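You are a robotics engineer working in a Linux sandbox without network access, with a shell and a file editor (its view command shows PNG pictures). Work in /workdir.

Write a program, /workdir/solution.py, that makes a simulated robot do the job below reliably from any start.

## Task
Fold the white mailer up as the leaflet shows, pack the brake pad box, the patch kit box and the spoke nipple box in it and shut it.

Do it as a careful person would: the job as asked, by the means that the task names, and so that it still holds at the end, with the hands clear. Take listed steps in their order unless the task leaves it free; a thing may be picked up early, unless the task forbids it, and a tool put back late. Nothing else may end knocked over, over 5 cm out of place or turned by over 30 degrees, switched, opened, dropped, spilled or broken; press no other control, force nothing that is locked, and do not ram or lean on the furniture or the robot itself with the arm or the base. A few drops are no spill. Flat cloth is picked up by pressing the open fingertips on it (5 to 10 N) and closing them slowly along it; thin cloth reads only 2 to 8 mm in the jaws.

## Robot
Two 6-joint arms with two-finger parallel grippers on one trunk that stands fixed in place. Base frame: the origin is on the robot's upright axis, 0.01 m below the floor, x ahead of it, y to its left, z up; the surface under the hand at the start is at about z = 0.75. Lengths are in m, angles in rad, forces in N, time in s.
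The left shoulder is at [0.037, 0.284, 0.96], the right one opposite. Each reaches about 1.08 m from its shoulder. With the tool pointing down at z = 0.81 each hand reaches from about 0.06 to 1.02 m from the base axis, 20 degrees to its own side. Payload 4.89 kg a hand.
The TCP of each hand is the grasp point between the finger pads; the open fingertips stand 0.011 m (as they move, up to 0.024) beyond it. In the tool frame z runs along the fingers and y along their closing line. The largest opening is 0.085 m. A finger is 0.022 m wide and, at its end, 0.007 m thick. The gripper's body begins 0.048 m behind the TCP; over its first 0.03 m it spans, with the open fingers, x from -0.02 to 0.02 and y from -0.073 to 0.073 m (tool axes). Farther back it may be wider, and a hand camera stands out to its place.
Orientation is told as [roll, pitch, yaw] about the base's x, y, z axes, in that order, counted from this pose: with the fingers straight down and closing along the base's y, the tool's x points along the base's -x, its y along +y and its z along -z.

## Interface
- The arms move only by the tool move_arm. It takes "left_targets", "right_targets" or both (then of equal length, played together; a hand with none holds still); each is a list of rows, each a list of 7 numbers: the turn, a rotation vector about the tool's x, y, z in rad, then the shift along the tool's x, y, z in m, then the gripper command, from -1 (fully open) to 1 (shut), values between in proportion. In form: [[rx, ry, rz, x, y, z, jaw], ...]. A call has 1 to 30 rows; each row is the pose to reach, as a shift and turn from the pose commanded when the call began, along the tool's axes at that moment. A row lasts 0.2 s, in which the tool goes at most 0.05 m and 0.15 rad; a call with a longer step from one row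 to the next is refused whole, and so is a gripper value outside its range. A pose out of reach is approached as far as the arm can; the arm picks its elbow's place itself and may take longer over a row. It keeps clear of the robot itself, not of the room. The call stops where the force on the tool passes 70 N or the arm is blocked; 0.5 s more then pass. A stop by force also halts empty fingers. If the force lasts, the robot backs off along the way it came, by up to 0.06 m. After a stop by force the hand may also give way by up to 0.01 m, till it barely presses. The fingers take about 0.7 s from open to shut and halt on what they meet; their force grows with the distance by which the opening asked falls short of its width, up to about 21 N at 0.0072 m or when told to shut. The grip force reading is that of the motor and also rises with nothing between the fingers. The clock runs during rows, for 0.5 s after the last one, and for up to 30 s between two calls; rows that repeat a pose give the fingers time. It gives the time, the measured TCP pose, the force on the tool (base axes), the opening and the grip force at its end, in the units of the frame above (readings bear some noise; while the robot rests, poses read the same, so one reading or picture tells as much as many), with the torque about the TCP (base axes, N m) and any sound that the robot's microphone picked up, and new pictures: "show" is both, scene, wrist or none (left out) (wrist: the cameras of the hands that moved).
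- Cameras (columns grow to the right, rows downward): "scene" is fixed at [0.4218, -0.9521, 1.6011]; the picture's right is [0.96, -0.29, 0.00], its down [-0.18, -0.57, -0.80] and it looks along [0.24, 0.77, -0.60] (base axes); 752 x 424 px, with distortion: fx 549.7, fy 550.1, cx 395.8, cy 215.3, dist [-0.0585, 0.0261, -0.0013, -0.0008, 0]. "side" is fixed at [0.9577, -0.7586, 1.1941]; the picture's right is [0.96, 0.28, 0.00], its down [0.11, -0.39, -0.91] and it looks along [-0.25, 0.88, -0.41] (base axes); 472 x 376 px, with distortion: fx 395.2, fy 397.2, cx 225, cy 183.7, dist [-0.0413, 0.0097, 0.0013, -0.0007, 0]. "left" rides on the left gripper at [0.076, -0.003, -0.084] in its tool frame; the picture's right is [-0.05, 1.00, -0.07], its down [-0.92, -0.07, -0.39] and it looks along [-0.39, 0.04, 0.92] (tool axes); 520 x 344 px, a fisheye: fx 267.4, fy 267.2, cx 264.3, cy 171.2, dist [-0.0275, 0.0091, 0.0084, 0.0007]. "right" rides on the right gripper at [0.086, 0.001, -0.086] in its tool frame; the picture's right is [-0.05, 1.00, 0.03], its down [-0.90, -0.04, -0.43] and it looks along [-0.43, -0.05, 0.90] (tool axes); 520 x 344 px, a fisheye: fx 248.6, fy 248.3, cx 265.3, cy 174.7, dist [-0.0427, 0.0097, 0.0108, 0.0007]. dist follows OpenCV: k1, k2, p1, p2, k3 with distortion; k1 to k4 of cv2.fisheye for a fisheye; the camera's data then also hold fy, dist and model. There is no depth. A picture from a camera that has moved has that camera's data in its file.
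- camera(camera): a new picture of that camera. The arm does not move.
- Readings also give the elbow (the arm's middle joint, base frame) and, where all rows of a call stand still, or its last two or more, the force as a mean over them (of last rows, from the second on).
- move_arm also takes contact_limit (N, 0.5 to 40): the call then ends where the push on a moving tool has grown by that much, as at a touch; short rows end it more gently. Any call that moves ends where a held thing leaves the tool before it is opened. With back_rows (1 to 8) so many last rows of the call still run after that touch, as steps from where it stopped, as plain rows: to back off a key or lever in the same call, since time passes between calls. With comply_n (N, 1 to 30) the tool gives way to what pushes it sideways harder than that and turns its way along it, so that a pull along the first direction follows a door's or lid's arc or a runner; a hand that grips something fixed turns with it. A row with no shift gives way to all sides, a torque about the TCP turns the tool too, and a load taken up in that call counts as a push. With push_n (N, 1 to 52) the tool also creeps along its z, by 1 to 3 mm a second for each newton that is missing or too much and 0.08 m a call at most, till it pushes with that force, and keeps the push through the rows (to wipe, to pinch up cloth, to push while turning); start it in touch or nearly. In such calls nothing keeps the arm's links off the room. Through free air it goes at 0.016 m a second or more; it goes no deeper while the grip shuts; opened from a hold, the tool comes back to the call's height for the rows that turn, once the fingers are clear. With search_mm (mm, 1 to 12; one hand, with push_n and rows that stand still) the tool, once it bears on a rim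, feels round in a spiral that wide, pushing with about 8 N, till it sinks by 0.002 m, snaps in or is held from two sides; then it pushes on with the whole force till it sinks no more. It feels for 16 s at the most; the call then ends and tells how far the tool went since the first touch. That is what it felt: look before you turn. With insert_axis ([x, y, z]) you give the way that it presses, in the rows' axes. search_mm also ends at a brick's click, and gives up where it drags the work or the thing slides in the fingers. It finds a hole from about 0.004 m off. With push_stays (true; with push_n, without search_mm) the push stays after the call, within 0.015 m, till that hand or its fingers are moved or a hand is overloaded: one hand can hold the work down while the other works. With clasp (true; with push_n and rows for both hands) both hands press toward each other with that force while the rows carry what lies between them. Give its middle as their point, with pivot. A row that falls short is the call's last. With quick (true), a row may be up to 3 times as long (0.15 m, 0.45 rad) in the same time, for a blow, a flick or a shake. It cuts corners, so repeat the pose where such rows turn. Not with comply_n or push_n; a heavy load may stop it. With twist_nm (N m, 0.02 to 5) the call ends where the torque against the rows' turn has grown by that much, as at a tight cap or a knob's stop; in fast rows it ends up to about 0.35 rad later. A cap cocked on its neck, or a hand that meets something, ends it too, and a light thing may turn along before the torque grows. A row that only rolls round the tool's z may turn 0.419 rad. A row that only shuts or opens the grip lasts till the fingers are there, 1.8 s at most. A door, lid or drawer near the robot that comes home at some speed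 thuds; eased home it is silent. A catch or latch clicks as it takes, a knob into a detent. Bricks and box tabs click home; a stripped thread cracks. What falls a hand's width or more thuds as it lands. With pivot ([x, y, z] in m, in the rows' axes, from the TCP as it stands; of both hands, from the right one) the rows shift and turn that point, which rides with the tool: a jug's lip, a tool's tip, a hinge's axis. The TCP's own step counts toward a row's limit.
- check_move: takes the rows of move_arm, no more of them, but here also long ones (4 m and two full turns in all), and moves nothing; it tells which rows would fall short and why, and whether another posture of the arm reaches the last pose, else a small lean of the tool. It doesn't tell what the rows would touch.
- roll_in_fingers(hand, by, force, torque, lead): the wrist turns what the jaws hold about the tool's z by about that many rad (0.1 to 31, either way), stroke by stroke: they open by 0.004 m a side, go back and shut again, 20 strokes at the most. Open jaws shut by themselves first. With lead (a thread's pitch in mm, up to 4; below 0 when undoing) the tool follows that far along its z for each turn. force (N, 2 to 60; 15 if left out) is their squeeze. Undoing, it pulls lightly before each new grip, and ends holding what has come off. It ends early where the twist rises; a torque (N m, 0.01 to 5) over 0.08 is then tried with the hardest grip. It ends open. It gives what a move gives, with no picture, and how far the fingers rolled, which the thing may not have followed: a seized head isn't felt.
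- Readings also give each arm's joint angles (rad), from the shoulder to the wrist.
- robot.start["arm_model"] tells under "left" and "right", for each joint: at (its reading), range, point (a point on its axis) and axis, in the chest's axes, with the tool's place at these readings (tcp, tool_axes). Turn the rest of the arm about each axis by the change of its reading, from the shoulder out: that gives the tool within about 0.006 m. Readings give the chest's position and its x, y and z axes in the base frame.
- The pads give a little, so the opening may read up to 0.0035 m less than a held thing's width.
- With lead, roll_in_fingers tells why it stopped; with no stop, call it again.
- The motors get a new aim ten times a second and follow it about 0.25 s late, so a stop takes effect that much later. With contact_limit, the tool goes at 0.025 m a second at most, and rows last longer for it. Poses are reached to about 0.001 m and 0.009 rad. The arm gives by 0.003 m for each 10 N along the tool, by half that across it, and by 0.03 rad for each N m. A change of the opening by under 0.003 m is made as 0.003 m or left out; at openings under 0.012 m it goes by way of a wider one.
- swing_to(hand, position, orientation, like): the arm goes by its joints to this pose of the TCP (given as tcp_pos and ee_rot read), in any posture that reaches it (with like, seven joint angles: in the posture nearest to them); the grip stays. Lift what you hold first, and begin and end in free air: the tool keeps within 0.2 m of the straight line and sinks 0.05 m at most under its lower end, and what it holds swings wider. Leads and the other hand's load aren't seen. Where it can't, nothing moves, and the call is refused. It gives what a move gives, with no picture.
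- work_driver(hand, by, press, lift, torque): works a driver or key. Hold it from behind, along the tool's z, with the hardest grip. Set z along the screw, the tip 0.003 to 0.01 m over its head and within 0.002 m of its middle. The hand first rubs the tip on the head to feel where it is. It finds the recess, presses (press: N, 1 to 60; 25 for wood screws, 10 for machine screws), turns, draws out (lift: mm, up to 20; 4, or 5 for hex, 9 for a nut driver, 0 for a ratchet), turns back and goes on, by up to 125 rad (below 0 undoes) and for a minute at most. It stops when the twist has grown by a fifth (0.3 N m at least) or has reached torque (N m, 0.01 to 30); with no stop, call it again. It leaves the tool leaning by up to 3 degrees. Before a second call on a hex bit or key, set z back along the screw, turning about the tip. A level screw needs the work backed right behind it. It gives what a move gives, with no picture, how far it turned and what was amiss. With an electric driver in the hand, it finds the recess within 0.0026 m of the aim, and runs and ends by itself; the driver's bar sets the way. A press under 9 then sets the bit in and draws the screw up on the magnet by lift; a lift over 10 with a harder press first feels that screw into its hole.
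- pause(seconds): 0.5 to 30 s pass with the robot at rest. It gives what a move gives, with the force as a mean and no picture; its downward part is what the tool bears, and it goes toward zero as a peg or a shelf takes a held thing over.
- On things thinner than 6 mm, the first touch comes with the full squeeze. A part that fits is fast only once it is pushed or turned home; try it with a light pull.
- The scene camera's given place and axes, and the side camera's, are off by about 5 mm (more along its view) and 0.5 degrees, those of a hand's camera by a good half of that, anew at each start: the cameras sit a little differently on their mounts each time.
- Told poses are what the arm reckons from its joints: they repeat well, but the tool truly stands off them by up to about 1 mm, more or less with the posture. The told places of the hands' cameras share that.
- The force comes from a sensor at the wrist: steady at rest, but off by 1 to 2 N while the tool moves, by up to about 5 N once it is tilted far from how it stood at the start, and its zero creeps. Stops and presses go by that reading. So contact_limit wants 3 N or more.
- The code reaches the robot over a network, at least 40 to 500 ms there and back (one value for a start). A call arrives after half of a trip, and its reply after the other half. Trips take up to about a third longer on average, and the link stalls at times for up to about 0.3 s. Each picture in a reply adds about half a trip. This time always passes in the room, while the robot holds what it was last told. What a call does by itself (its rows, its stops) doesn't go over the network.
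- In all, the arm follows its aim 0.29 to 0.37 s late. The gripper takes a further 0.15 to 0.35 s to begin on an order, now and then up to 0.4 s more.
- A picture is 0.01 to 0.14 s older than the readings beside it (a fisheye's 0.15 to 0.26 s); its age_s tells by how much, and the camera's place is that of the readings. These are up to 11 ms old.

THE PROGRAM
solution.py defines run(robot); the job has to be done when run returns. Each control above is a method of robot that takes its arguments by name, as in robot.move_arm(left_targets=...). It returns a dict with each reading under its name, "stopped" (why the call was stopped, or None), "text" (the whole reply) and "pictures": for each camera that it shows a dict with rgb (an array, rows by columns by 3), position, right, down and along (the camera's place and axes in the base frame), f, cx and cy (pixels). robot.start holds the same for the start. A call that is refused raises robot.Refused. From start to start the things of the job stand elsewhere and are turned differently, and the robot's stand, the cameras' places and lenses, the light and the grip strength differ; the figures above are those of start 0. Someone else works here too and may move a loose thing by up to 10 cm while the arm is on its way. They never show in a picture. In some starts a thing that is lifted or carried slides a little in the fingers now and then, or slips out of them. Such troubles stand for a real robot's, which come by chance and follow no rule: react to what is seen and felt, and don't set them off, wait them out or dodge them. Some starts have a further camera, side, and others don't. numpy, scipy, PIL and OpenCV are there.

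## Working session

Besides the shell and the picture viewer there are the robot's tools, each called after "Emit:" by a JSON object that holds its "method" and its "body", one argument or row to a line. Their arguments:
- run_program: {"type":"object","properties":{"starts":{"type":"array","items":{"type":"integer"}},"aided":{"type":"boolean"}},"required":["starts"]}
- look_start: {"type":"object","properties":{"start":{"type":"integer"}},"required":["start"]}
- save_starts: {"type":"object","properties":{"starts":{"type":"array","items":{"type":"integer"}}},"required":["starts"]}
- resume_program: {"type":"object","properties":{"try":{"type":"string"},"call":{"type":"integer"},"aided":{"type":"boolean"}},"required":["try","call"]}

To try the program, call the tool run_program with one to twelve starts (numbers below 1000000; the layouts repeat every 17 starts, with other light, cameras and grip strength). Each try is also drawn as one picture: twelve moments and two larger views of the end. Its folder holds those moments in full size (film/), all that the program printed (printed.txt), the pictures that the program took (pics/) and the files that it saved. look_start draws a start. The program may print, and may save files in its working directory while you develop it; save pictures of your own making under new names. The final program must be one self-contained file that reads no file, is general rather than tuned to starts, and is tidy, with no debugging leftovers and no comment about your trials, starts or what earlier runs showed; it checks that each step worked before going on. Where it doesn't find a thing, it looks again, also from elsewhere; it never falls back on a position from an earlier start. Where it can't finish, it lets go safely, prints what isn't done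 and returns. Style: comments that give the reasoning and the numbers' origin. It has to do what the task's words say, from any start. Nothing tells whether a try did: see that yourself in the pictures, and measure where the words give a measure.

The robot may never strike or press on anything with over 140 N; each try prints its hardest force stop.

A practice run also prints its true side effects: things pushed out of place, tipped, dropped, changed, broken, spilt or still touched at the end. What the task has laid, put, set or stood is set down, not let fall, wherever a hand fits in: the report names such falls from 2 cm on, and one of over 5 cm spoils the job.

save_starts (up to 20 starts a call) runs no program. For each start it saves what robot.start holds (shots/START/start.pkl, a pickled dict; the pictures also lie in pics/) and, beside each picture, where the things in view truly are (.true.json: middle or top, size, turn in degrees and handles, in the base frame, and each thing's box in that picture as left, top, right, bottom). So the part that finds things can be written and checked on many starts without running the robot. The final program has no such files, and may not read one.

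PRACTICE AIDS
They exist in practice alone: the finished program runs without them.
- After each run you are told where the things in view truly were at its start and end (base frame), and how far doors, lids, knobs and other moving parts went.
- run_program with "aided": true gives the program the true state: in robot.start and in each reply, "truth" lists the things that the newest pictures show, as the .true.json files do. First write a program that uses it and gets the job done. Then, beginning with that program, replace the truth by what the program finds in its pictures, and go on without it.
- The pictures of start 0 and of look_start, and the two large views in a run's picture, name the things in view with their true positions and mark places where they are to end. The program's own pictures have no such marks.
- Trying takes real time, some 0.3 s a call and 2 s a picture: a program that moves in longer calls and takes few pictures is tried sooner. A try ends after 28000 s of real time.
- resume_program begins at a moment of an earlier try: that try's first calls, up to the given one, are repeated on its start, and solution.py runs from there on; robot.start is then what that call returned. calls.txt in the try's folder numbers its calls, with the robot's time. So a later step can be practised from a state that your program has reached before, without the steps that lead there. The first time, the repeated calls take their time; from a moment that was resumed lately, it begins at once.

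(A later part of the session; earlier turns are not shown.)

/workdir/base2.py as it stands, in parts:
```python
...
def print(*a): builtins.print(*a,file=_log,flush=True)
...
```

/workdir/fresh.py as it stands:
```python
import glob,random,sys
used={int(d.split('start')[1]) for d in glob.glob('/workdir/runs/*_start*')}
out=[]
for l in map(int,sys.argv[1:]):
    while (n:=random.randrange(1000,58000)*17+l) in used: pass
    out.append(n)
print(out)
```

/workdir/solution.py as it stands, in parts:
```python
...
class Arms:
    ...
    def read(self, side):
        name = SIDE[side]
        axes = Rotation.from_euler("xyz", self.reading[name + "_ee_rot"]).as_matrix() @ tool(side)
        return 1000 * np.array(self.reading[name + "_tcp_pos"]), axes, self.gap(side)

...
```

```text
truly, at the end (base frame, m): white mailer middle [0.738, 0.011, 0.749], turned -89.0 degrees; brake pad box middle [0.739, 0.063, 0.76], turned -179.0 degrees; white mailer inside top [0.742, 0.011, 0.751], turned -89.0 degrees; patch kit box middle [0.74, -0.041, 0.759], turned -179.0 degrees; spoke nipple box middle [0.742, 0.009, 0.758], turned -179.0 degrees; white mailer left wall top middle [0.736, 0.101, 0.815], turned to 88.9 degrees (shut 90.0, open 0.0); white mailer right wall top middle [0.739, -0.08, 0.814], turned to 93.8 degrees (shut 90.0, open 0.0); white mailer right front ear middle [0.707, -0.08, 0.781], turned to 89.5 degrees (shut 90.0, open 0.0); white mailer left front ear middle [0.704, 0.1, 0.781], turned to 89.5 degrees (shut 90.0, open 0.0); white mailer left outer wall middle [0.736, 0.104, 0.782], turned to 89.6 degrees (shut 90.0, open 0.0); white mailer right outer wall middle [0.739, -0.083, 0.782], turned to 89.6 degrees (shut 90.0, open 0.0); white mailer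 left lid wing middle [0.737, 0.093, 0.788], turned to 89.1 degrees (shut 90.0, open 0.0); white mailer right lid wing middle [0.74, -0.072, 0.788], turned to 89.1 degrees (shut 90.0, open 0.0); white mailer left inner wall middle [0.736, 0.097, 0.783], turned to 90.4 degrees (shut 90.0, open 0.0); white mailer right inner wall middle [0.739, -0.076, 0.782], turned to 85.6 degrees (shut 90.0, open 0.0); white mailer left back ear middle [0.767, 0.101, 0.78], turned to 89.5 degrees (shut 90.0, open 0.0)
truly, parts that move: white mailer right front ear turns from 90 (shut) to 0 (open) degrees: -0 at the start, -18.5 to 161.6 on the way, 89.5 at the end; white mailer left front ear turns from 90 (shut) to 0 (open) degrees: -0 at the start, -18.5 to 163.1 on the way, 89.5 at the end; white mailer left inner wall turns from 90 (shut) to 0 (open) degrees: 0 at the start, 0 to 99.5 on the way, 90.4 at the end; white mailer left wall top turns from 90 (shut) to 0 (open) degrees: 0 at the start, -0.7 to 96.1 on the way, 88.9 at the end; white mailer right inner wall turns from 90 (shut) to 0 (open) degrees: 0 at the start, 0 to 103.1 on the way, 85.6 at the end; white mailer right wall top turns from 90 (shut) to 0 (open) degrees: 0 at the start, 0 to 98.9 on the way, 93.8 at the end; white mailer left outer wall turns from 90 (shut) to 0 (open) degrees: -0 at the start, -0.5 to 90.2 on the way, 89.6 at the end; white mailer right outer wall turns from 90 (shut) to 0 (open) degrees: -0 at the start, -0 to 90.4 on the way, 89.6 at the end
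The mailer is folded, packed and shut.

start 308685: the program ran to its end; ended at 913 s after 458 calls; force stops 0; side effects: none; picture: runs/092_start308685/film.png
truly, at the start (base frame, m): white mailer middle [0.6, -0.004, 0.748], turned -99.0 degrees; brake pad box middle [0.582, 0.326, 0.754], turned -140.0 degrees; white mailer inside top [0.604, -0.005, 0.749], turned -99.0 degrees; patch kit box middle [0.609, -0.322, 0.754], turned -90.0 degrees; spoke nipple box middle [0.726, -0.36, 0.754], turned -88.0 degrees; white mailer left front ear middle [0.531, 0.123, 0.748], turned to -0.0 degrees (shut 90.0, open 0.0); white mailer left outer wall middle [0.62, 0.121, 0.748], turned to -0.0 degrees (shut 90.0, open 0.0); white mailer left wall top middle [0.625, 0.156, 0.748], turned to 0.0 degrees (shut 90.0, open 0.0); white mailer front wall middle [0.513, 0.01, 0.748], turned to 0.0 degrees (shut 90.0, open 0.0); white mailer left inner wall middle [0.631, 0.191, 0.748], turned to 0.0 degrees (shut 90.0, open 0.0); white mailer left back ear middle [0.705, 0.096, 0.748], turned to 0.0 degrees (shut 90.0, open 0.0); white mailer back wall middle [0.689, -0.018, 0.748], turned to -0.0 degrees (shut 90.0, open 0.0); white mailer right front ear middle [0.496, -0.104, 0.748], turned to -0.0 degrees (shut 90.0, open 0.0); white mailer right inner wall middle [0.57, -0.199, 0.748], turned to 0.0 degrees (shut 90.0, open 0.0); white mailer right outer wall middle [0.581, -0.129, 0.748], turned to -0.0 degrees (shut 90.0, open 0.0); white mailer left lid wing middle [0.791, 0.074, 0.748], turned to 0.0 degrees (shut 90.0, open 0.0)
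truly, at the end (base frame, m): white mailer middle [0.617, -0.005, 0.748], turned -91.0 degrees; brake pad box middle [0.62, 0.046, 0.757], turned 178.0 degrees; white mailer inside top [0.621, -0.005, 0.749], turned -91.0 degrees; patch kit box middle [0.621, -0.058, 0.757], turned 179.0 degrees; spoke nipple box middle [0.62, -0.006, 0.757], turned 179.0 degrees; white mailer right wall top middle [0.615, -0.095, 0.813], turned to 93.8 degrees (shut 90.0, open 0.0); white mailer left wall top middle [0.619, 0.085, 0.813], turned to 89.9 degrees (shut 90.0, open 0.0); white mailer left front ear middle [0.587, 0.086, 0.779], turned to 89.5 degrees (shut 90.0, open 0.0); white mailer right front ear middle [0.584, -0.094, 0.779], turned to 89.5 degrees (shut 90.0, open 0.0); white mailer right outer wall middle [0.615, -0.098, 0.781], turned to 89.6 degrees (shut 90.0, open 0.0); white mailer left outer wall middle [0.619, 0.089, 0.781], turned to 89.6 degrees (shut 90.0, open 0.0); white mailer right lid wing middle [0.617, -0.087, 0.787], turned to 89.1 degrees (shut 90.0, open 0.0); white mailer left lid wing middle [0.62, 0.077, 0.787], turned to 89.1 degrees (shut 90.0, open 0.0); white mailer left inner wall middle [0.619, 0.082, 0.781], turned to 89.5 degrees (shut 90.0, open 0.0); white mailer right inner wall middle [0.615, -0.091, 0.78], turned to 85.6 degrees (shut 90.0, open 0.0); white mailer right back ear middle [0.646, -0.096, 0.779], turned to 89.5 degrees (shut 90.0, open 0.0)
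truly, parts that move: white mailer left front ear turns from 90 (shut) to 0 (open) degrees: -0 at the start, -13.6 to 160.2 on the way, 89.5 at the end; white mailer left outer wall turns from 90 (shut) to 0 (open) degrees: -0 at the start, -0.6 to 90.4 on the way, 89.6 at the end; white mailer left wall top turns from 90 (shut) to 0 (open) degrees: 0 at the start, -0.7 to 98.7 on the way, 89.9 at the end; white mailer front wall turns from 90 (shut) to 0 (open) degrees: 0 at the start, 0 to 143 on the way, 89.3 at the end; white mailer left inner wall turns from 90 (shut) to 0 (open) degrees: 0 at the start, 0 to 109.4 on the way, 89.5 at the end; white mailer left back ear turns from 90 (shut) to 0 (open) degrees: 0 at the start, -20.2 to 154 on the way, 89.5 at the end; white mailer back wall turns from 90 (shut) to 0 (open) degrees: -0 at the start, -0 to 92.4 on the way, 91 at the end; white mailer right front ear turns from 90 (shut) to 0 (open) degrees: -0 at the start, -13.6 to 161 on the way, 89.5 at the end
The mailer is folded, packed and shut.
```

```bash
cd /workdir; ls runs/092_start758660 runs/092_start758660/film | tr '\n' ' '; python3 - <<'EOF'
from PIL import Image,ImageDraw
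import glob
ims=[]
for d in sorted(glob.glob('/workdir/runs/092_start*')):
    f=sorted(glob.glob(d+'/pics/*.png'))[-1]
    i=Image.open(f).convert('RGB').resize((390,258),Image.LANCZOS); ImageDraw.Draw(i).text((5,5),d.split('start')[1],fill=(255,255,0)); ims.append(i)
m=Image.new('RGB',(390*4,258*3))
for k,i in enumerate(ims): m.paste(i,(k%4*390,k//4*258))
m.save('/workdir/v/a.png')
EOF
python3 fresh.py 0 3 5 8 15
```

```text
runs/092_start758660: calls.txt film film.png pics printed.txt solution.py  runs/092_start758660/film: 00_0s.png 01_35s.png 02_73s.png 03_100s.png 04_149s.png 05_221s.png 06_318s.png 07_440s.png 08_609s.png 09_712s.png 10_833s.png 11_963s.png [859758, 917289, 136073, 90176, 906744]
```

View /workdir/v/a.png

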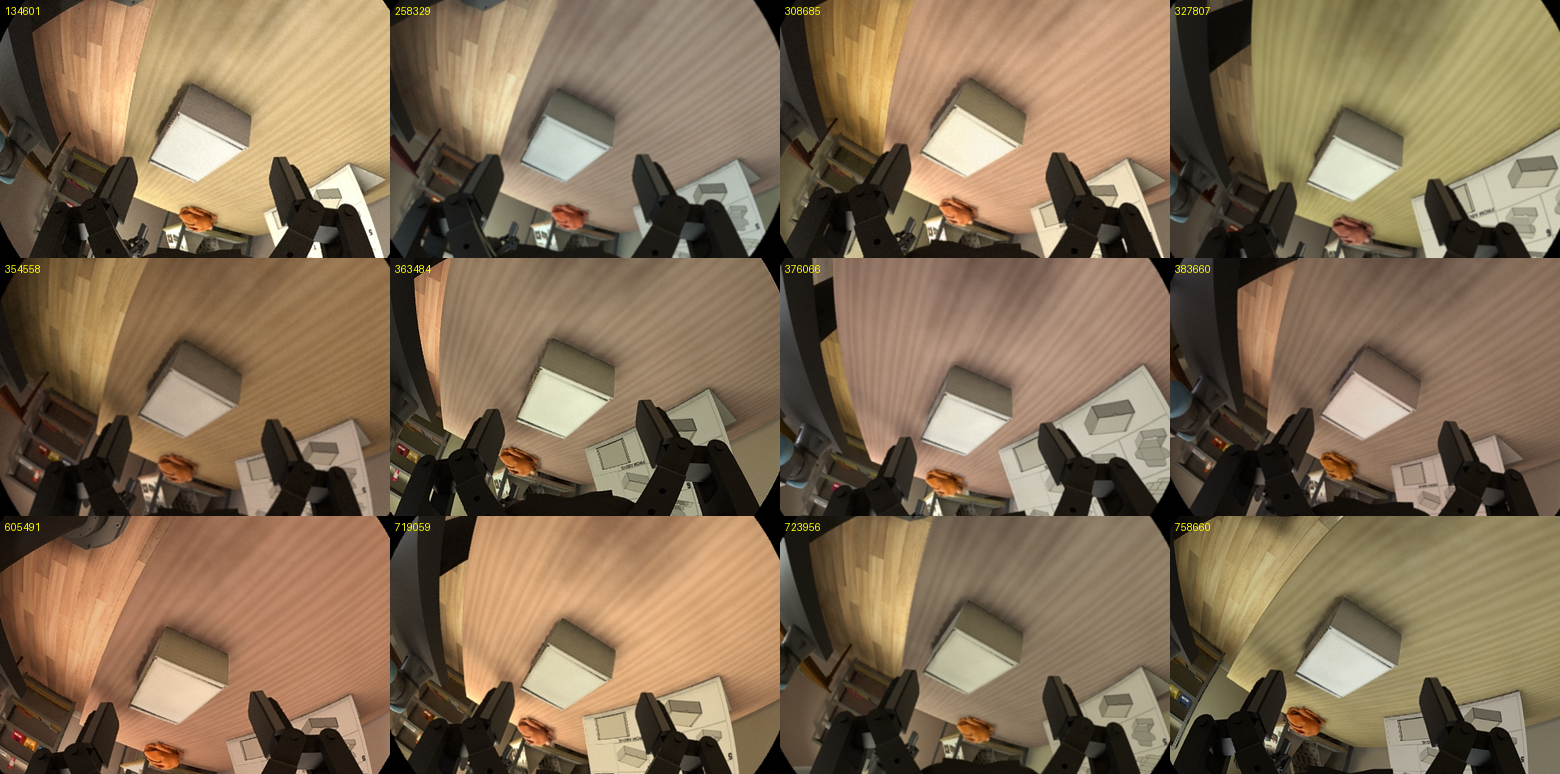

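View /workdir/runs/092_start376066/film.png

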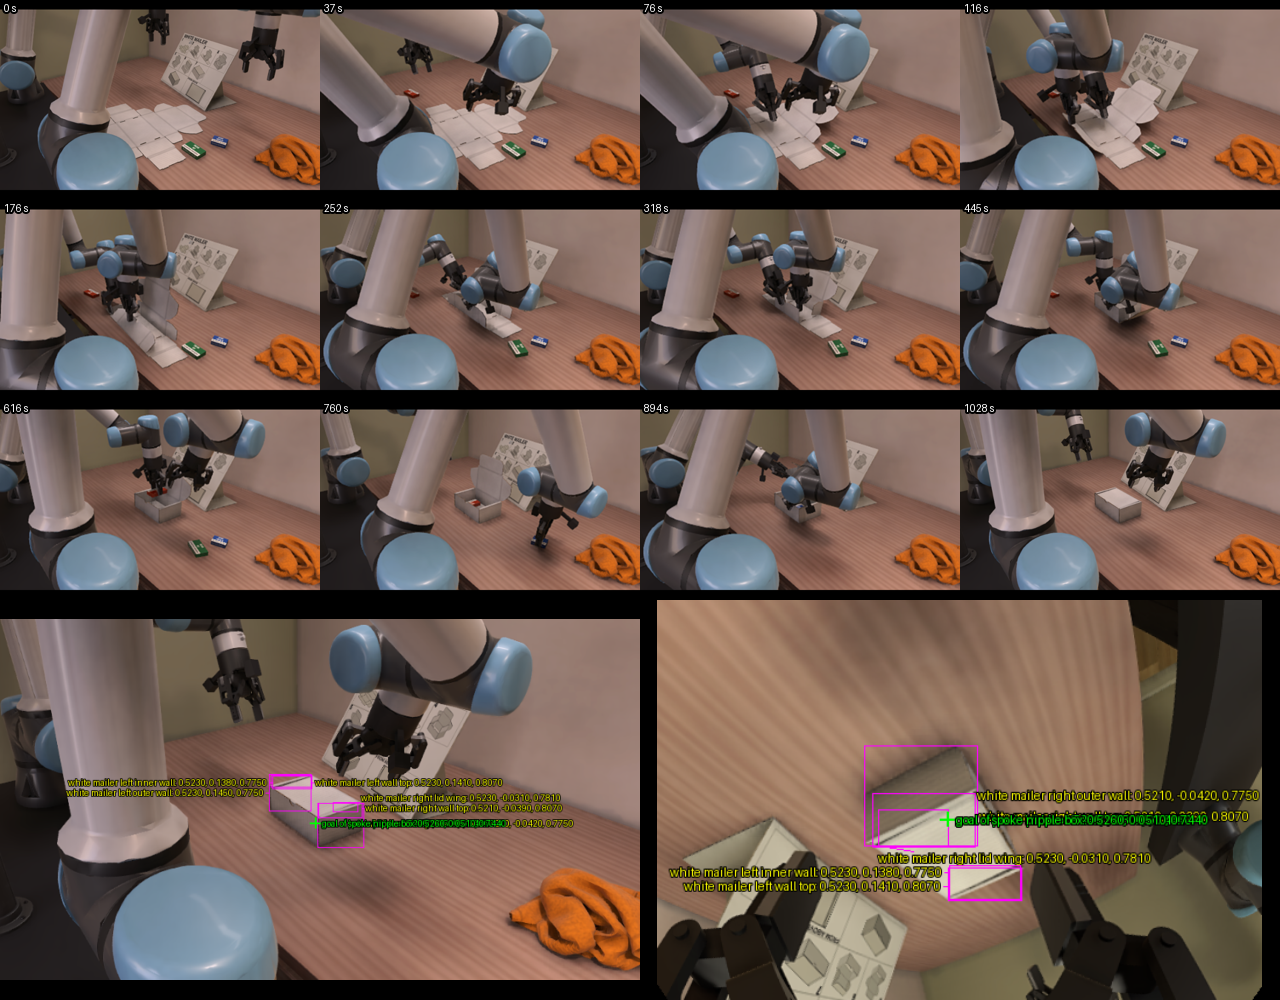

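Emit:
{"method": "run_program", "body": {
  "starts": [859758,917289,136073,90176,906744]
}}

```text
start 859758: the program ran to its end; ended at 871 s after 444 calls; force stops 0; side effects: none; picture: runs/093_start859758/film.png
truly, at the start (base frame, m): white mailer middle [0.609, 0.014, 0.751], turned -75.0 degrees; brake pad box middle [0.556, 0.347, 0.758], turned 41.0 degrees; white mailer inside top [0.613, 0.015, 0.753], turned -75.0 degrees; patch kit box middle [0.716, -0.285, 0.757], turned -100.0 degrees; spoke nipple box middle [0.855, -0.164, 0.758], turned -88.0 degrees; white mailer right inner wall middle [0.659, -0.176, 0.751], turned to 0.0 degrees (shut 90.0, open 0.0); white mailer right wall top middle [0.65, -0.142, 0.751], turned to 0.0 degrees (shut 90.0, open 0.0); white mailer left inner wall middle [0.559, 0.205, 0.751], turned to 0.0 degrees (shut 90.0, open 0.0); white mailer left wall top middle [0.568, 0.171, 0.751], turned to 0.0 degrees (shut 90.0, open 0.0); white mailer left outer wall middle [0.577, 0.136, 0.751], turned to -0.0 degrees (shut 90.0, open 0.0); white mailer right outer wall middle [0.641, -0.108, 0.751], turned to -0.0 degrees (shut 90.0, open 0.0); white mailer left back ear middle [0.665, 0.148, 0.751], turned to 0.0 degrees (shut 90.0, open 0.0); white mailer right back ear middle [0.723, -0.075, 0.751], turned to 0.0 degrees (shut 90.0, open 0.0); white mailer left front ear middle [0.495, 0.103, 0.751], turned to -0.0 degrees (shut 90.0, open 0.0); white mailer right front ear middle [0.553, -0.119, 0.751], turned to -0.0 degrees (shut 90.0, open 0.0); white mailer left lid wing middle [0.753, 0.162, 0.751], turned to 0.0 degrees (shut 90.0, open 0.0)
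truly, at the end (base frame, m): white mailer middle [0.617, -0.004, 0.751], turned -89.0 degrees; brake pad box middle [0.62, 0.05, 0.761], turned 0.0 degrees; white mailer inside top [0.621, -0.004, 0.753], turned -89.0 degrees; patch kit box middle [0.622, -0.053, 0.76], turned -179.0 degrees; spoke nipple box middle [0.62, -0.003, 0.761], turned -179.0 degrees; white mailer left wall top middle [0.616, 0.086, 0.816], turned to 92.9 degrees (shut 90.0, open 0.0); white mailer right wall top middle [0.618, -0.094, 0.816], turned to 93.0 degrees (shut 90.0, open 0.0); white mailer right front ear middle [0.586, -0.094, 0.783], turned to 89.5 degrees (shut 90.0, open 0.0); white mailer left front ear middle [0.585, 0.086, 0.783], turned to 89.5 degrees (shut 90.0, open 0.0); white mailer left outer wall middle [0.616, 0.09, 0.784], turned to 89.6 degrees (shut 90.0, open 0.0); white mailer right outer wall middle [0.618, -0.097, 0.784], turned to 89.6 degrees (shut 90.0, open 0.0); white mailer left lid wing middle [0.618, 0.079, 0.79], turned to 89.1 degrees (shut 90.0, open 0.0); white mailer right lid wing middle [0.619, -0.086, 0.79], turned to 89.1 degrees (shut 90.0, open 0.0); white mailer left inner wall middle [0.616, 0.083, 0.784], turned to 86.5 degrees (shut 90.0, open 0.0); white mailer right inner wall middle [0.618, -0.09, 0.784], turned to 86.3 degrees (shut 90.0, open 0.0); white mailer left back ear middle [0.647, 0.087, 0.782], turned to 89.5 degrees (shut 90.0, open 0.0)
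truly, parts that move: white mailer right inner wall turns from 90 (shut) to 0 (open) degrees: 0 at the start, 0 to 110.1 on the way, 86.3 at the end; white mailer right wall top turns from 90 (shut) to 0 (open) degrees: 0 at the start, -0.7 to 99 on the way, 93 at the end; white mailer left inner wall turns from 90 (shut) to 0 (open) degrees: 0 at the start, 0 to 101.9 on the way, 86.5 at the end; white mailer left wall top turns from 90 (shut) to 0 (open) degrees: 0 at the start, 0 to 97.3 on the way, 92.9 at the end; white mailer left outer wall turns from 90 (shut) to 0 (open) degrees: -0 at the start, -0 to 90.4 on the way, 89.6 at the end; white mailer right outer wall turns from 90 (shut) to 0 (open) degrees: -0 at the start, -0 to 90.4 on the way, 89.6 at the end; white mailer left back ear turns from 90 (shut) to 0 (open) degrees: 0 at the start, -29.4 to 155 on the way, 89.5 at the end; white mailer right back ear turns from 90 (shut) to 0 (open) degrees: 0 at the start, -29.4 to 156.5 on the way, 89.5 at the end
The mailer is folded, packed and shut.

start 917289: the program ran to its end; ended at 982 s after 524 calls; force stops 0; side effects: none; picture: runs/093_start917289/film.png
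truly, at the start (base frame, m): white mailer middle [0.581, 0.047, 0.738], turned -93.0 degrees; brake pad box middle [0.728, 0.329, 0.745], turned 144.0 degrees; white mailer inside top [0.585, 0.047, 0.74], turned -93.0 degrees; patch kit box middle [0.55, -0.243, 0.745], turned -144.0 degrees; spoke nipple box middle [0.624, -0.326, 0.745], turned -118.0 degrees; white mailer right inner wall middle [0.571, -0.15, 0.738], turned to 0.0 degrees (shut 90.0, open 0.0); white mailer left front ear middle [0.499, 0.166, 0.738], turned to -0.0 degrees (shut 90.0, open 0.0); white mailer left wall top middle [0.588, 0.209, 0.738], turned to 0.0 degrees (shut 90.0, open 0.0); white mailer left outer wall middle [0.587, 0.173, 0.738], turned to -0.0 degrees (shut 90.0, open 0.0); white mailer right wall top middle [0.573, -0.115, 0.738], turned to 0.0 degrees (shut 90.0, open 0.0); white mailer left inner wall middle [0.59, 0.244, 0.738], turned to 0.0 degrees (shut 90.0, open 0.0); white mailer right outer wall middle [0.575, -0.079, 0.738], turned to -0.0 degrees (shut 90.0, open 0.0); white mailer front wall middle [0.492, 0.051, 0.738], turned to -0.0 degrees (shut 90.0, open 0.0); white mailer left back ear middle [0.674, 0.158, 0.738], turned to 0.0 degrees (shut 90.0, open 0.0); white mailer right back ear middle [0.663, -0.072, 0.738], turned to 0.0 degrees (shut 90.0, open 0.0); white mailer right front ear middle [0.488, -0.064, 0.738], turned to -0.0 degrees (shut 90.0, open 0.0)
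truly, at the end (base frame, m): white mailer middle [0.594, 0.043, 0.738], turned -93.0 degrees; brake pad box middle [0.599, 0.091, 0.748], turned 177.0 degrees; white mailer inside top [0.598, 0.042, 0.74], turned -93.0 degrees; patch kit box middle [0.594, -0.009, 0.748], turned 177.0 degrees; spoke nipple box middle [0.595, 0.042, 0.748], turned 177.0 degrees; white mailer right wall top middle [0.59, -0.048, 0.803], turned to 89.4 degrees (shut 90.0, open 0.0); white mailer left wall top middle [0.598, 0.133, 0.803], turned to 89.5 degrees (shut 90.0, open 0.0); white mailer left front ear middle [0.566, 0.134, 0.77], turned to 89.5 degrees (shut 90.0, open 0.0); white mailer right outer wall middle [0.589, -0.051, 0.771], turned to 89.6 degrees (shut 90.0, open 0.0); white mailer left outer wall middle [0.598, 0.136, 0.771], turned to 89.6 degrees (shut 90.0, open 0.0); white mailer right front ear middle [0.558, -0.046, 0.77], turned to 89.5 degrees (shut 90.0, open 0.0); white mailer left lid wing middle [0.598, 0.125, 0.777], turned to 89.1 degrees (shut 90.0, open 0.0); white mailer right lid wing middle [0.591, -0.04, 0.777], turned to 89.1 degrees (shut 90.0, open 0.0); white mailer left inner wall middle [0.597, 0.129, 0.771], turned to 89.9 degrees (shut 90.0, open 0.0); white mailer right inner wall middle [0.59, -0.044, 0.771], turned to 90.0 degrees (shut 90.0, open 0.0); white mailer right back ear middle [0.62, -0.049, 0.769], turned to 89.5 degrees (shut 90.0, open 0.0)
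truly, parts that move: white mailer right inner wall turns from 90 (shut) to 0 (open) degrees: 0 at the start, 0 to 109.7 on the way, 90 at the end; white mailer left front ear turns from 90 (shut) to 0 (open) degrees: -0 at the start, -13.8 to 161.1 on the way, 89.5 at the end; white mailer left wall top turns from 90 (shut) to 0 (open) degrees: 0 at the start, 0 to 98.2 on the way, 89.5 at the end; white mailer left outer wall turns from 90 (shut) to 0 (open) degrees: -0 at the start, -0 to 90.4 on the way, 89.6 at the end; white mailer right wall top turns from 90 (shut) to 0 (open) degrees: 0 at the start, -0.7 to 99.1 on the way, 89.4 at the end; white mailer left inner wall turns from 90 (shut) to 0 (open) degrees: 0 at the start, 0 to 109.8 on the way, 89.9 at the end; white mailer right outer wall turns from 90 (shut) to 0 (open) degrees: -0 at the start, -1.1 to 90.3 on the way, 89.6 at the end; white mailer front wall turns from 90 (shut) to 0 (open) degrees: -0 at the start, -0 to 143 on the way, 89.3 at the end
The mailer is folded, packed and shut.

start 136073: the program ran to its end; ended at 1007 s after 480 calls; force stops 0; side effects: none; picture: runs/093_start136073/film.png
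truly, at the start (base frame, m): white mailer middle [0.646, -0.029, 0.745], turned -109.0 degrees; brake pad box middle [0.636, 0.342, 0.752], turned 27.0 degrees; white mailer inside top [0.65, -0.031, 0.746], turned -109.0 degrees; patch kit box middle [0.664, -0.325, 0.751], turned -103.0 degrees; spoke nipple box middle [0.771, -0.307, 0.752], turned -95.0 degrees; white mailer right inner wall middle [0.58, -0.215, 0.745], turned to 0.0 degrees (shut 90.0, open 0.0); white mailer right wall top middle [0.592, -0.182, 0.745], turned to 0.0 degrees (shut 90.0, open 0.0); white mailer left front ear middle [0.602, 0.108, 0.745], turned to -0.0 degrees (shut 90.0, open 0.0); white mailer right outer wall middle [0.604, -0.148, 0.745], turned to -0.0 degrees (shut 90.0, open 0.0); white mailer right back ear middle [0.69, -0.167, 0.745], turned to 0.0 degrees (shut 90.0, open 0.0); white mailer front wall middle [0.563, 0.0, 0.745], turned to 0.0 degrees (shut 90.0, open 0.0); white mailer left outer wall middle [0.688, 0.09, 0.745], turned to -0.0 degrees (shut 90.0, open 0.0); white mailer left wall top middle [0.7, 0.123, 0.745], turned to 0.0 degrees (shut 90.0, open 0.0); white mailer right front ear middle [0.525, -0.108, 0.745], turned to -0.0 degrees (shut 90.0, open 0.0); white mailer left inner wall middle [0.712, 0.157, 0.745], turned to 0.0 degrees (shut 90.0, open 0.0); white mailer right lid wing middle [0.777, -0.188, 0.745], turned to 0.0 degrees (shut 90.0, open 0.0)
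truly, at the end (base frame, m): white mailer middle [0.656, -0.005, 0.745], turned -91.0 degrees; brake pad box middle [0.658, 0.045, 0.755], turned -1.0 degrees; white mailer inside top [0.66, -0.005, 0.746], turned -91.0 degrees; patch kit box middle [0.661, -0.058, 0.754], turned 179.0 degrees; spoke nipple box middle [0.659, -0.006, 0.755], turned 179.0 degrees; white mailer right wall top middle [0.655, -0.096, 0.81], turned to 92.8 degrees (shut 90.0, open 0.0); white mailer left wall top middle [0.657, 0.085, 0.81], turned to 93.3 degrees (shut 90.0, open 0.0); white mailer left front ear middle [0.625, 0.085, 0.776], turned to 89.5 degrees (shut 90.0, open 0.0); white mailer right front ear middle [0.623, -0.095, 0.776], turned to 89.5 degrees (shut 90.0, open 0.0); white mailer right outer wall middle [0.655, -0.099, 0.778], turned to 89.6 degrees (shut 90.0, open 0.0); white mailer left outer wall middle [0.657, 0.088, 0.778], turned to 89.6 degrees (shut 90.0, open 0.0); white mailer right lid wing middle [0.656, -0.088, 0.784], turned to 89.1 degrees (shut 90.0, open 0.0); white mailer left lid wing middle [0.658, 0.077, 0.784], turned to 89.1 degrees (shut 90.0, open 0.0); white mailer right inner wall middle [0.655, -0.092, 0.778], turned to 86.5 degrees (shut 90.0, open 0.0); white mailer left inner wall middle [0.657, 0.081, 0.778], turned to 86.1 degrees (shut 90.0, open 0.0); white mailer right back ear middle [0.686, -0.096, 0.776], turned to 89.5 degrees (shut 90.0, open 0.0)
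truly, parts that move: white mailer right inner wall turns from 90 (shut) to 0 (open) degrees: 0 at the start, 0 to 108.5 on the way, 86.5 at the end; white mailer right wall top turns from 90 (shut) to 0 (open) degrees: 0 at the start, 0 to 99.2 on the way, 92.8 at the end; white mailer left front ear turns from 90 (shut) to 0 (open) degrees: -0 at the start, -20.6 to 161.9 on the way, 89.5 at the end; white mailer right outer wall turns from 90 (shut) to 0 (open) degrees: -0 at the start, -0 to 90.4 on the way, 89.6 at the end; white mailer right back ear turns from 90 (shut) to 0 (open) degrees: 0 at the start, -27.9 to 156.3 on the way, 89.5 at the end; white mailer front wall turns from 90 (shut) to 0 (open) degrees: 0 at the start, 0 to 145.4 on the way, 89.4 at the end; white mailer left outer wall turns from 90 (shut) to 0 (open) degrees: -0 at the start, -0.7 to 90.4 on the way, 89.6 at the end; white mailer left wall top turns from 90 (shut) to 0 (open) degrees: 0 at the start, -0.7 to 98.1 on the way, 93.3 at the end
The mailer is folded, packed and shut.

start 90176: the program ran to its end; ended at 921 s after 452 calls; force stops 0; side effects: none; picture: runs/093_start90176/film.png
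truly, at the start (base frame, m): white mailer middle [0.704, 0.06, 0.744], turned -99.0 degrees; brake pad box middle [0.871, 0.329, 0.751], turned -3.0 degrees; white mailer inside top [0.708, 0.059, 0.745], turned -99.0 degrees; patch kit box middle [0.562, -0.2, 0.75], turned -128.0 degrees; spoke nipple box middle [0.661, -0.278, 0.751], turned -135.0 degrees; white mailer right inner wall middle [0.675, -0.135, 0.744], turned to 0.0 degrees (shut 90.0, open 0.0); white mailer right wall top middle [0.68, -0.1, 0.744], turned to 0.0 degrees (shut 90.0, open 0.0); white mailer right front ear middle [0.6, -0.041, 0.744], turned to -0.0 degrees (shut 90.0, open 0.0); white mailer right outer wall middle [0.685, -0.065, 0.744], turned to -0.0 degrees (shut 90.0, open 0.0); orange t-shirt middle [0.615, -0.547, 0.773], its own corners (two of the hem, then the upper outer ends) [[0.561, -0.488, 0.744], [0.59, -0.565, 0.747], [0.558, -0.612, 0.744], [0.617, -0.442, 0.744]], the middle of its top edge [0.684, -0.621, 0.751], 18% lying open; white mailer left front ear middle [0.634, 0.187, 0.744], turned to -0.0 degrees (shut 90.0, open 0.0); white mailer left inner wall middle [0.733, 0.255, 0.744], turned to 0.0 degrees (shut 90.0, open 0.0); white mailer left wall top middle [0.728, 0.22, 0.744], turned to 0.0 degrees (shut 90.0, open 0.0); white mailer left outer wall middle [0.723, 0.185, 0.744], turned to -0.0 degrees (shut 90.0, open 0.0); white mailer right back ear middle [0.774, -0.067, 0.744], turned to 0.0 degrees (shut 90.0, open 0.0); white mailer front wall middle [0.616, 0.073, 0.744], turned to 0.0 degrees (shut 90.0, open 0.0)
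truly, at the end (base frame, m): white mailer middle [0.71, 0.021, 0.744], turned -88.0 degrees; brake pad box middle [0.712, 0.077, 0.754], turned 1.0 degrees; white mailer inside top [0.714, 0.021, 0.745], turned -88.0 degrees; patch kit box middle [0.715, -0.033, 0.753], turned -178.0 degrees; spoke nipple box middle [0.713, 0.02, 0.754], turned -178.0 degrees; white mailer left wall top middle [0.707, 0.111, 0.809], turned to 90.2 degrees (shut 90.0, open 0.0); white mailer right wall top middle [0.713, -0.069, 0.809], turned to 88.3 degrees (shut 90.0, open 0.0); white mailer right front ear middle [0.682, -0.07, 0.775], turned to 89.5 degrees (shut 90.0, open 0.0); white mailer left outer wall middle [0.707, 0.115, 0.777], turned to 89.6 degrees (shut 90.0, open 0.0); white mailer right outer wall middle [0.713, -0.072, 0.777], turned to 89.6 degrees (shut 90.0, open 0.0); white mailer left front ear middle [0.675, 0.11, 0.775], turned to 89.5 degrees (shut 90.0, open 0.0); white mailer left lid wing middle [0.708, 0.104, 0.783], turned to 89.1 degrees (shut 90.0, open 0.0); white mailer right lid wing middle [0.714, -0.061, 0.783], turned to 89.1 degrees (shut 90.0, open 0.0); white mailer right inner wall middle [0.713, -0.065, 0.777], turned to 91.0 degrees (shut 90.0, open 0.0); white mailer left inner wall middle [0.707, 0.108, 0.777], turned to 89.2 degrees (shut 90.0, open 0.0); white mailer left back ear middle [0.738, 0.112, 0.775], turned to 89.5 degrees (shut 90.0, open 0.0)
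truly, parts that move: white mailer right inner wall turns from 90 (shut) to 0 (open) degrees: 0 at the start, 0 to 109.3 on the way, 91 at the end; white mailer right wall top turns from 90 (shut) to 0 (open) degrees: 0 at the start, -0.7 to 99.4 on the way, 88.3 at the end; white mailer right front ear turns from 90 (shut) to 0 (open) degrees: -0 at the start, -27.8 to 160.1 on the way, 89.5 at the end; white mailer right outer wall turns from 90 (shut) to 0 (open) degrees: -0 at the start, -0.1 to 90.4 on the way, 89.6 at the end; white mailer left front ear turns from 90 (shut) to 0 (open) degrees: -0 at the start, -27.8 to 160.4 on the way, 89.5 at the end; white mailer left inner wall turns from 90 (shut) to 0 (open) degrees: 0 at the start, 0 to 107.8 on the way, 89.2 at the end; white mailer left wall top turns from 90 (shut) to 0 (open) degrees: 0 at the start, 0 to 98.1 on the way, 90.2 at the end; white mailer left outer wall turns from 90 (shut) to 0 (open) degrees: -0 at the start, -0 to 90.2 on the way, 89.6 at the end
The mailer is folded, packed and shut.

start 906744: the program ran to its end; ended at 962 s after 455 calls; force stops 0; side effects: none; picture: runs/093_start906744/film.png
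truly, at the start (base frame, m): white mailer middle [0.422, -0.029, 0.735], turned -93.0 degrees; brake pad box middle [0.532, 0.232, 0.741], turned -41.0 degrees; white mailer inside top [0.426, -0.029, 0.737], turned -93.0 degrees; patch kit box middle [0.401, -0.374, 0.741], turned -106.0 degrees; spoke nipple box middle [0.504, -0.392, 0.742], turned -113.0 degrees; white mailer left lid wing middle [0.604, 0.068, 0.735], turned to 0.0 degrees (shut 90.0, open 0.0); white mailer left back ear middle [0.516, 0.082, 0.735], turned to 0.0 degrees (shut 90.0, open 0.0); white mailer lid middle [0.598, -0.038, 0.735], turned to -0.0 degrees (shut 90.0, open 0.0); white mailer back wall middle [0.511, -0.033, 0.735], turned to -0.0 degrees (shut 90.0, open 0.0); white mailer tuck flap middle [0.682, -0.042, 0.735], turned to -0.0 degrees (shut 90.0, open 0.0); white mailer left outer wall middle [0.429, 0.097, 0.735], turned to -0.0 degrees (shut 90.0, open 0.0); white mailer left wall top middle [0.43, 0.133, 0.735], turned to 0.0 degrees (shut 90.0, open 0.0); white mailer left inner wall middle [0.432, 0.168, 0.735], turned to 0.0 degrees (shut 90.0, open 0.0); white mailer right inner wall middle [0.412, -0.225, 0.735], turned to 0.0 degrees (shut 90.0, open 0.0); white mailer right lid wing middle [0.593, -0.144, 0.735], turned to 0.0 degrees (shut 90.0, open 0.0); white mailer right wall top middle [0.414, -0.19, 0.735], turned to 0.0 degrees (shut 90.0, open 0.0)
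truly, at the end (base frame, m): white mailer middle [0.529, -0.081, 0.735], turned -92.0 degrees; brake pad box middle [0.534, -0.027, 0.744], turned -3.0 degrees; white mailer inside top [0.533, -0.081, 0.737], turned -92.0 degrees; patch kit box middle [0.53, -0.133, 0.744], turned 177.0 degrees; spoke nipple box middle [0.532, -0.082, 0.745], turned 177.0 degrees; white mailer right wall top middle [0.525, -0.171, 0.8], turned to 90.9 degrees (shut 90.0, open 0.0); white mailer left wall top middle [0.533, 0.009, 0.8], turned to 88.1 degrees (shut 90.0, open 0.0); white mailer left front ear middle [0.501, 0.01, 0.767], turned to 89.5 degrees (shut 90.0, open 0.0); white mailer right outer wall middle [0.525, -0.174, 0.768], turned to 89.6 degrees (shut 90.0, open 0.0); white mailer right front ear middle [0.493, -0.17, 0.767], turned to 89.5 degrees (shut 90.0, open 0.0); white mailer left outer wall middle [0.533, 0.013, 0.768], turned to 89.6 degrees (shut 90.0, open 0.0); white mailer right lid wing middle [0.527, -0.163, 0.774], turned to 89.1 degrees (shut 90.0, open 0.0); white mailer left lid wing middle [0.533, 0.001, 0.774], turned to 89.5 degrees (shut 90.0, open 0.0); white mailer right inner wall middle [0.525, -0.167, 0.768], turned to 88.5 degrees (shut 90.0, open 0.0); white mailer left inner wall middle [0.532, 0.005, 0.769], turned to 91.3 degrees (shut 90.0, open 0.0); white mailer right back ear middle [0.556, -0.172, 0.766], turned to 89.5 degrees (shut 90.0, open 0.0)
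truly, parts that move: white mailer left lid wing turns from 90 (shut) to 0 (open) degrees: 0 at the start, -0.2 to 166.5 on the way, 89.5 at the end; white mailer left back ear turns from 90 (shut) to 0 (open) degrees: 0 at the start, -35.4 to 147.5 on the way, 89.5 at the end; white mailer lid turns from 90 (shut) to 0 (open) degrees: -0 at the start, -58.6 to 91.2 on the way, 91.2 at the end; white mailer back wall turns from 90 (shut) to 0 (open) degrees: -0 at the start, -0 to 91.2 on the way, 91.1 at the end; white mailer tuck flap turns from 90 (shut) to 0 (open) degrees: -0 at the start, -0.4 to 117.1 on the way, 88.4 at the end; white mailer left outer wall turns from 90 (shut) to 0 (open) degrees: -0 at the start, -1 to 90.4 on the way, 89.6 at the end; white mailer left wall top turns from 90 (shut) to 0 (open) degrees: 0 at the start, -0.7 to 98.8 on the way, 88.1 at the end; white mailer left inner wall turns from 90 (shut) to 0 (open) degrees: 0 at the start, -2.8 to 110.7 on the way, 91.3 at the end
The mailer is folded, packed and shut.
```

```bash
cd /workdir; md5sum solution.py runs/093_start90176/solution.py runs/092_start758660/solution.py; sed -n '300,303p' runs/092_start723956/calls.txt | cut -c1-220; for d in runs/09[23]_start*; do echo "$(basename $d) calls $(wc -l < $d/calls.txt) left:$(grep -c -i 'left the tool' $d/calls.txt) thud:$(grep -c -i thud $d/calls.txt) crack:$(grep -c -i crack $d/calls.txt) pics:$(ls $d/pics/*.png | wc -l) checks:$(grep -c check_move $d/calls.txt)"; done; sed -n 1,32p solution.py
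```

```text
8c2a9f96d01e140f57d390dadb9b2f6e  solution.py
8c2a9f96d01e140f57d390dadb9b2f6e  runs/093_start90176/solution.py
8c2a9f96d01e140f57d390dadb9b2f6e  runs/092_start758660/solution.py
300 659.8 s move_arm
301 661.5 s move_arm
302 661.7 s camera
303 665.7 s move_arm
092_start134601 calls 443 left:0 thud:0 crack:0 pics:52 checks:16
092_start258329 calls 447 left:0 thud:0 crack:0 pics:53 checks:17
092_start308685 calls 458 left:0 thud:0 crack:0 pics:54 checks:18
092_start327807 calls 467 left:0 thud:0 crack:0 pics:53 checks:17
092_start354558 calls 513 left:0 thud:0 crack:0 pics:54 checks:18
092_start363484 calls 458 left:0 thud:0 crack:0 pics:53 checks:17
092_start376066 calls 489 left:0 thud:0 crack:0 pics:53 checks:17
092_start383660 calls 449 left:0 thud:0 crack:0 pics:53 checks:17
092_start605491 calls 455 left:0 thud:0 crack:0 pics:53 checks:17
092_start719059 calls 496 left:0 thud:0 crack:0 pics:59 checks:25
092_start723956 calls 561 left:0 thud:0 crack:0 pics:53 checks:17
092_start758660 calls 480 left:0 thud:0 crack:0 pics:53 checks:17
093_start136073 calls 480 left:0 thud:0 crack:0 pics:53 checks:17
093_start859758 calls 444 left:0 thud:0 crack:0 pics:53 checks:17
093_start90176 calls 452 left:0 thud:0 crack:0 pics:54 checks:18
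093_start906744 calls 455 left:0 thud:0 crack:0 pics:54 checks:17
093_start917289 calls 524 left:0 thud:0 crack:0 pics:57 checks:21
"""Folds a flat mailer blank into a box, packs three cartons in it and shuts it.

The hand cameras follow the mailer with a jointed model of its die cut. So every fold is
measured after it is made, and is made again if it didn't stay. The blank weighs next to
nothing, so one hand holds it whenever the other one works on it.

Lengths are in mm, angles in degrees and forces in N, except where the robot is addressed.
Moves are planned in the mailer's own frame, so that they hold wherever it lies: its origin
is on the table under the floor's middle, x runs toward the lid, y to the left and z up.
"""

import re
from functools import partial
from itertools import product

import cv2
import numpy as np
from scipy.spatial.transform import Rotation

LEFT, RIGHT = 1, -1             # a side is also the sign of its y
BACK, FRONT = 1, -1             # an end is also the sign of its x
SIDE = {LEFT: "left", RIGHT: "right"}
END = {BACK: "back", FRONT: "front"}
X, Y, UP = np.eye(3)

# The die cut, measured from crease to crease in rectified pictures of the flat blank.
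HALF_DEPTH, HALF_WIDTH = 56.3, 93.4     # of the floor
WALL = 65.1                             # the height of the walls
LID, HALF_LID = 109.5, 82.1             # the lid's length, and half its width
WING_SLANT = 19                         # of the rear edge of the lid's wings
BOARD = 3                               # the card's thickness
FACE = BOARD / 2                        # creases lie halfway through it, this far from a face
```

```bash
cd /workdir && md5sum solution.py && wc -l solution.py && python3 -c "import ast;ast.parse(open('solution.py').read());print('parses')" && grep -nE "open\(|truth|pickle|imwrite|np\.load|np\.save" solution.py | head
```

```text
8c2a9f96d01e140f57d390dadb9b2f6e  solution.py
1586 solution.py
parses
```

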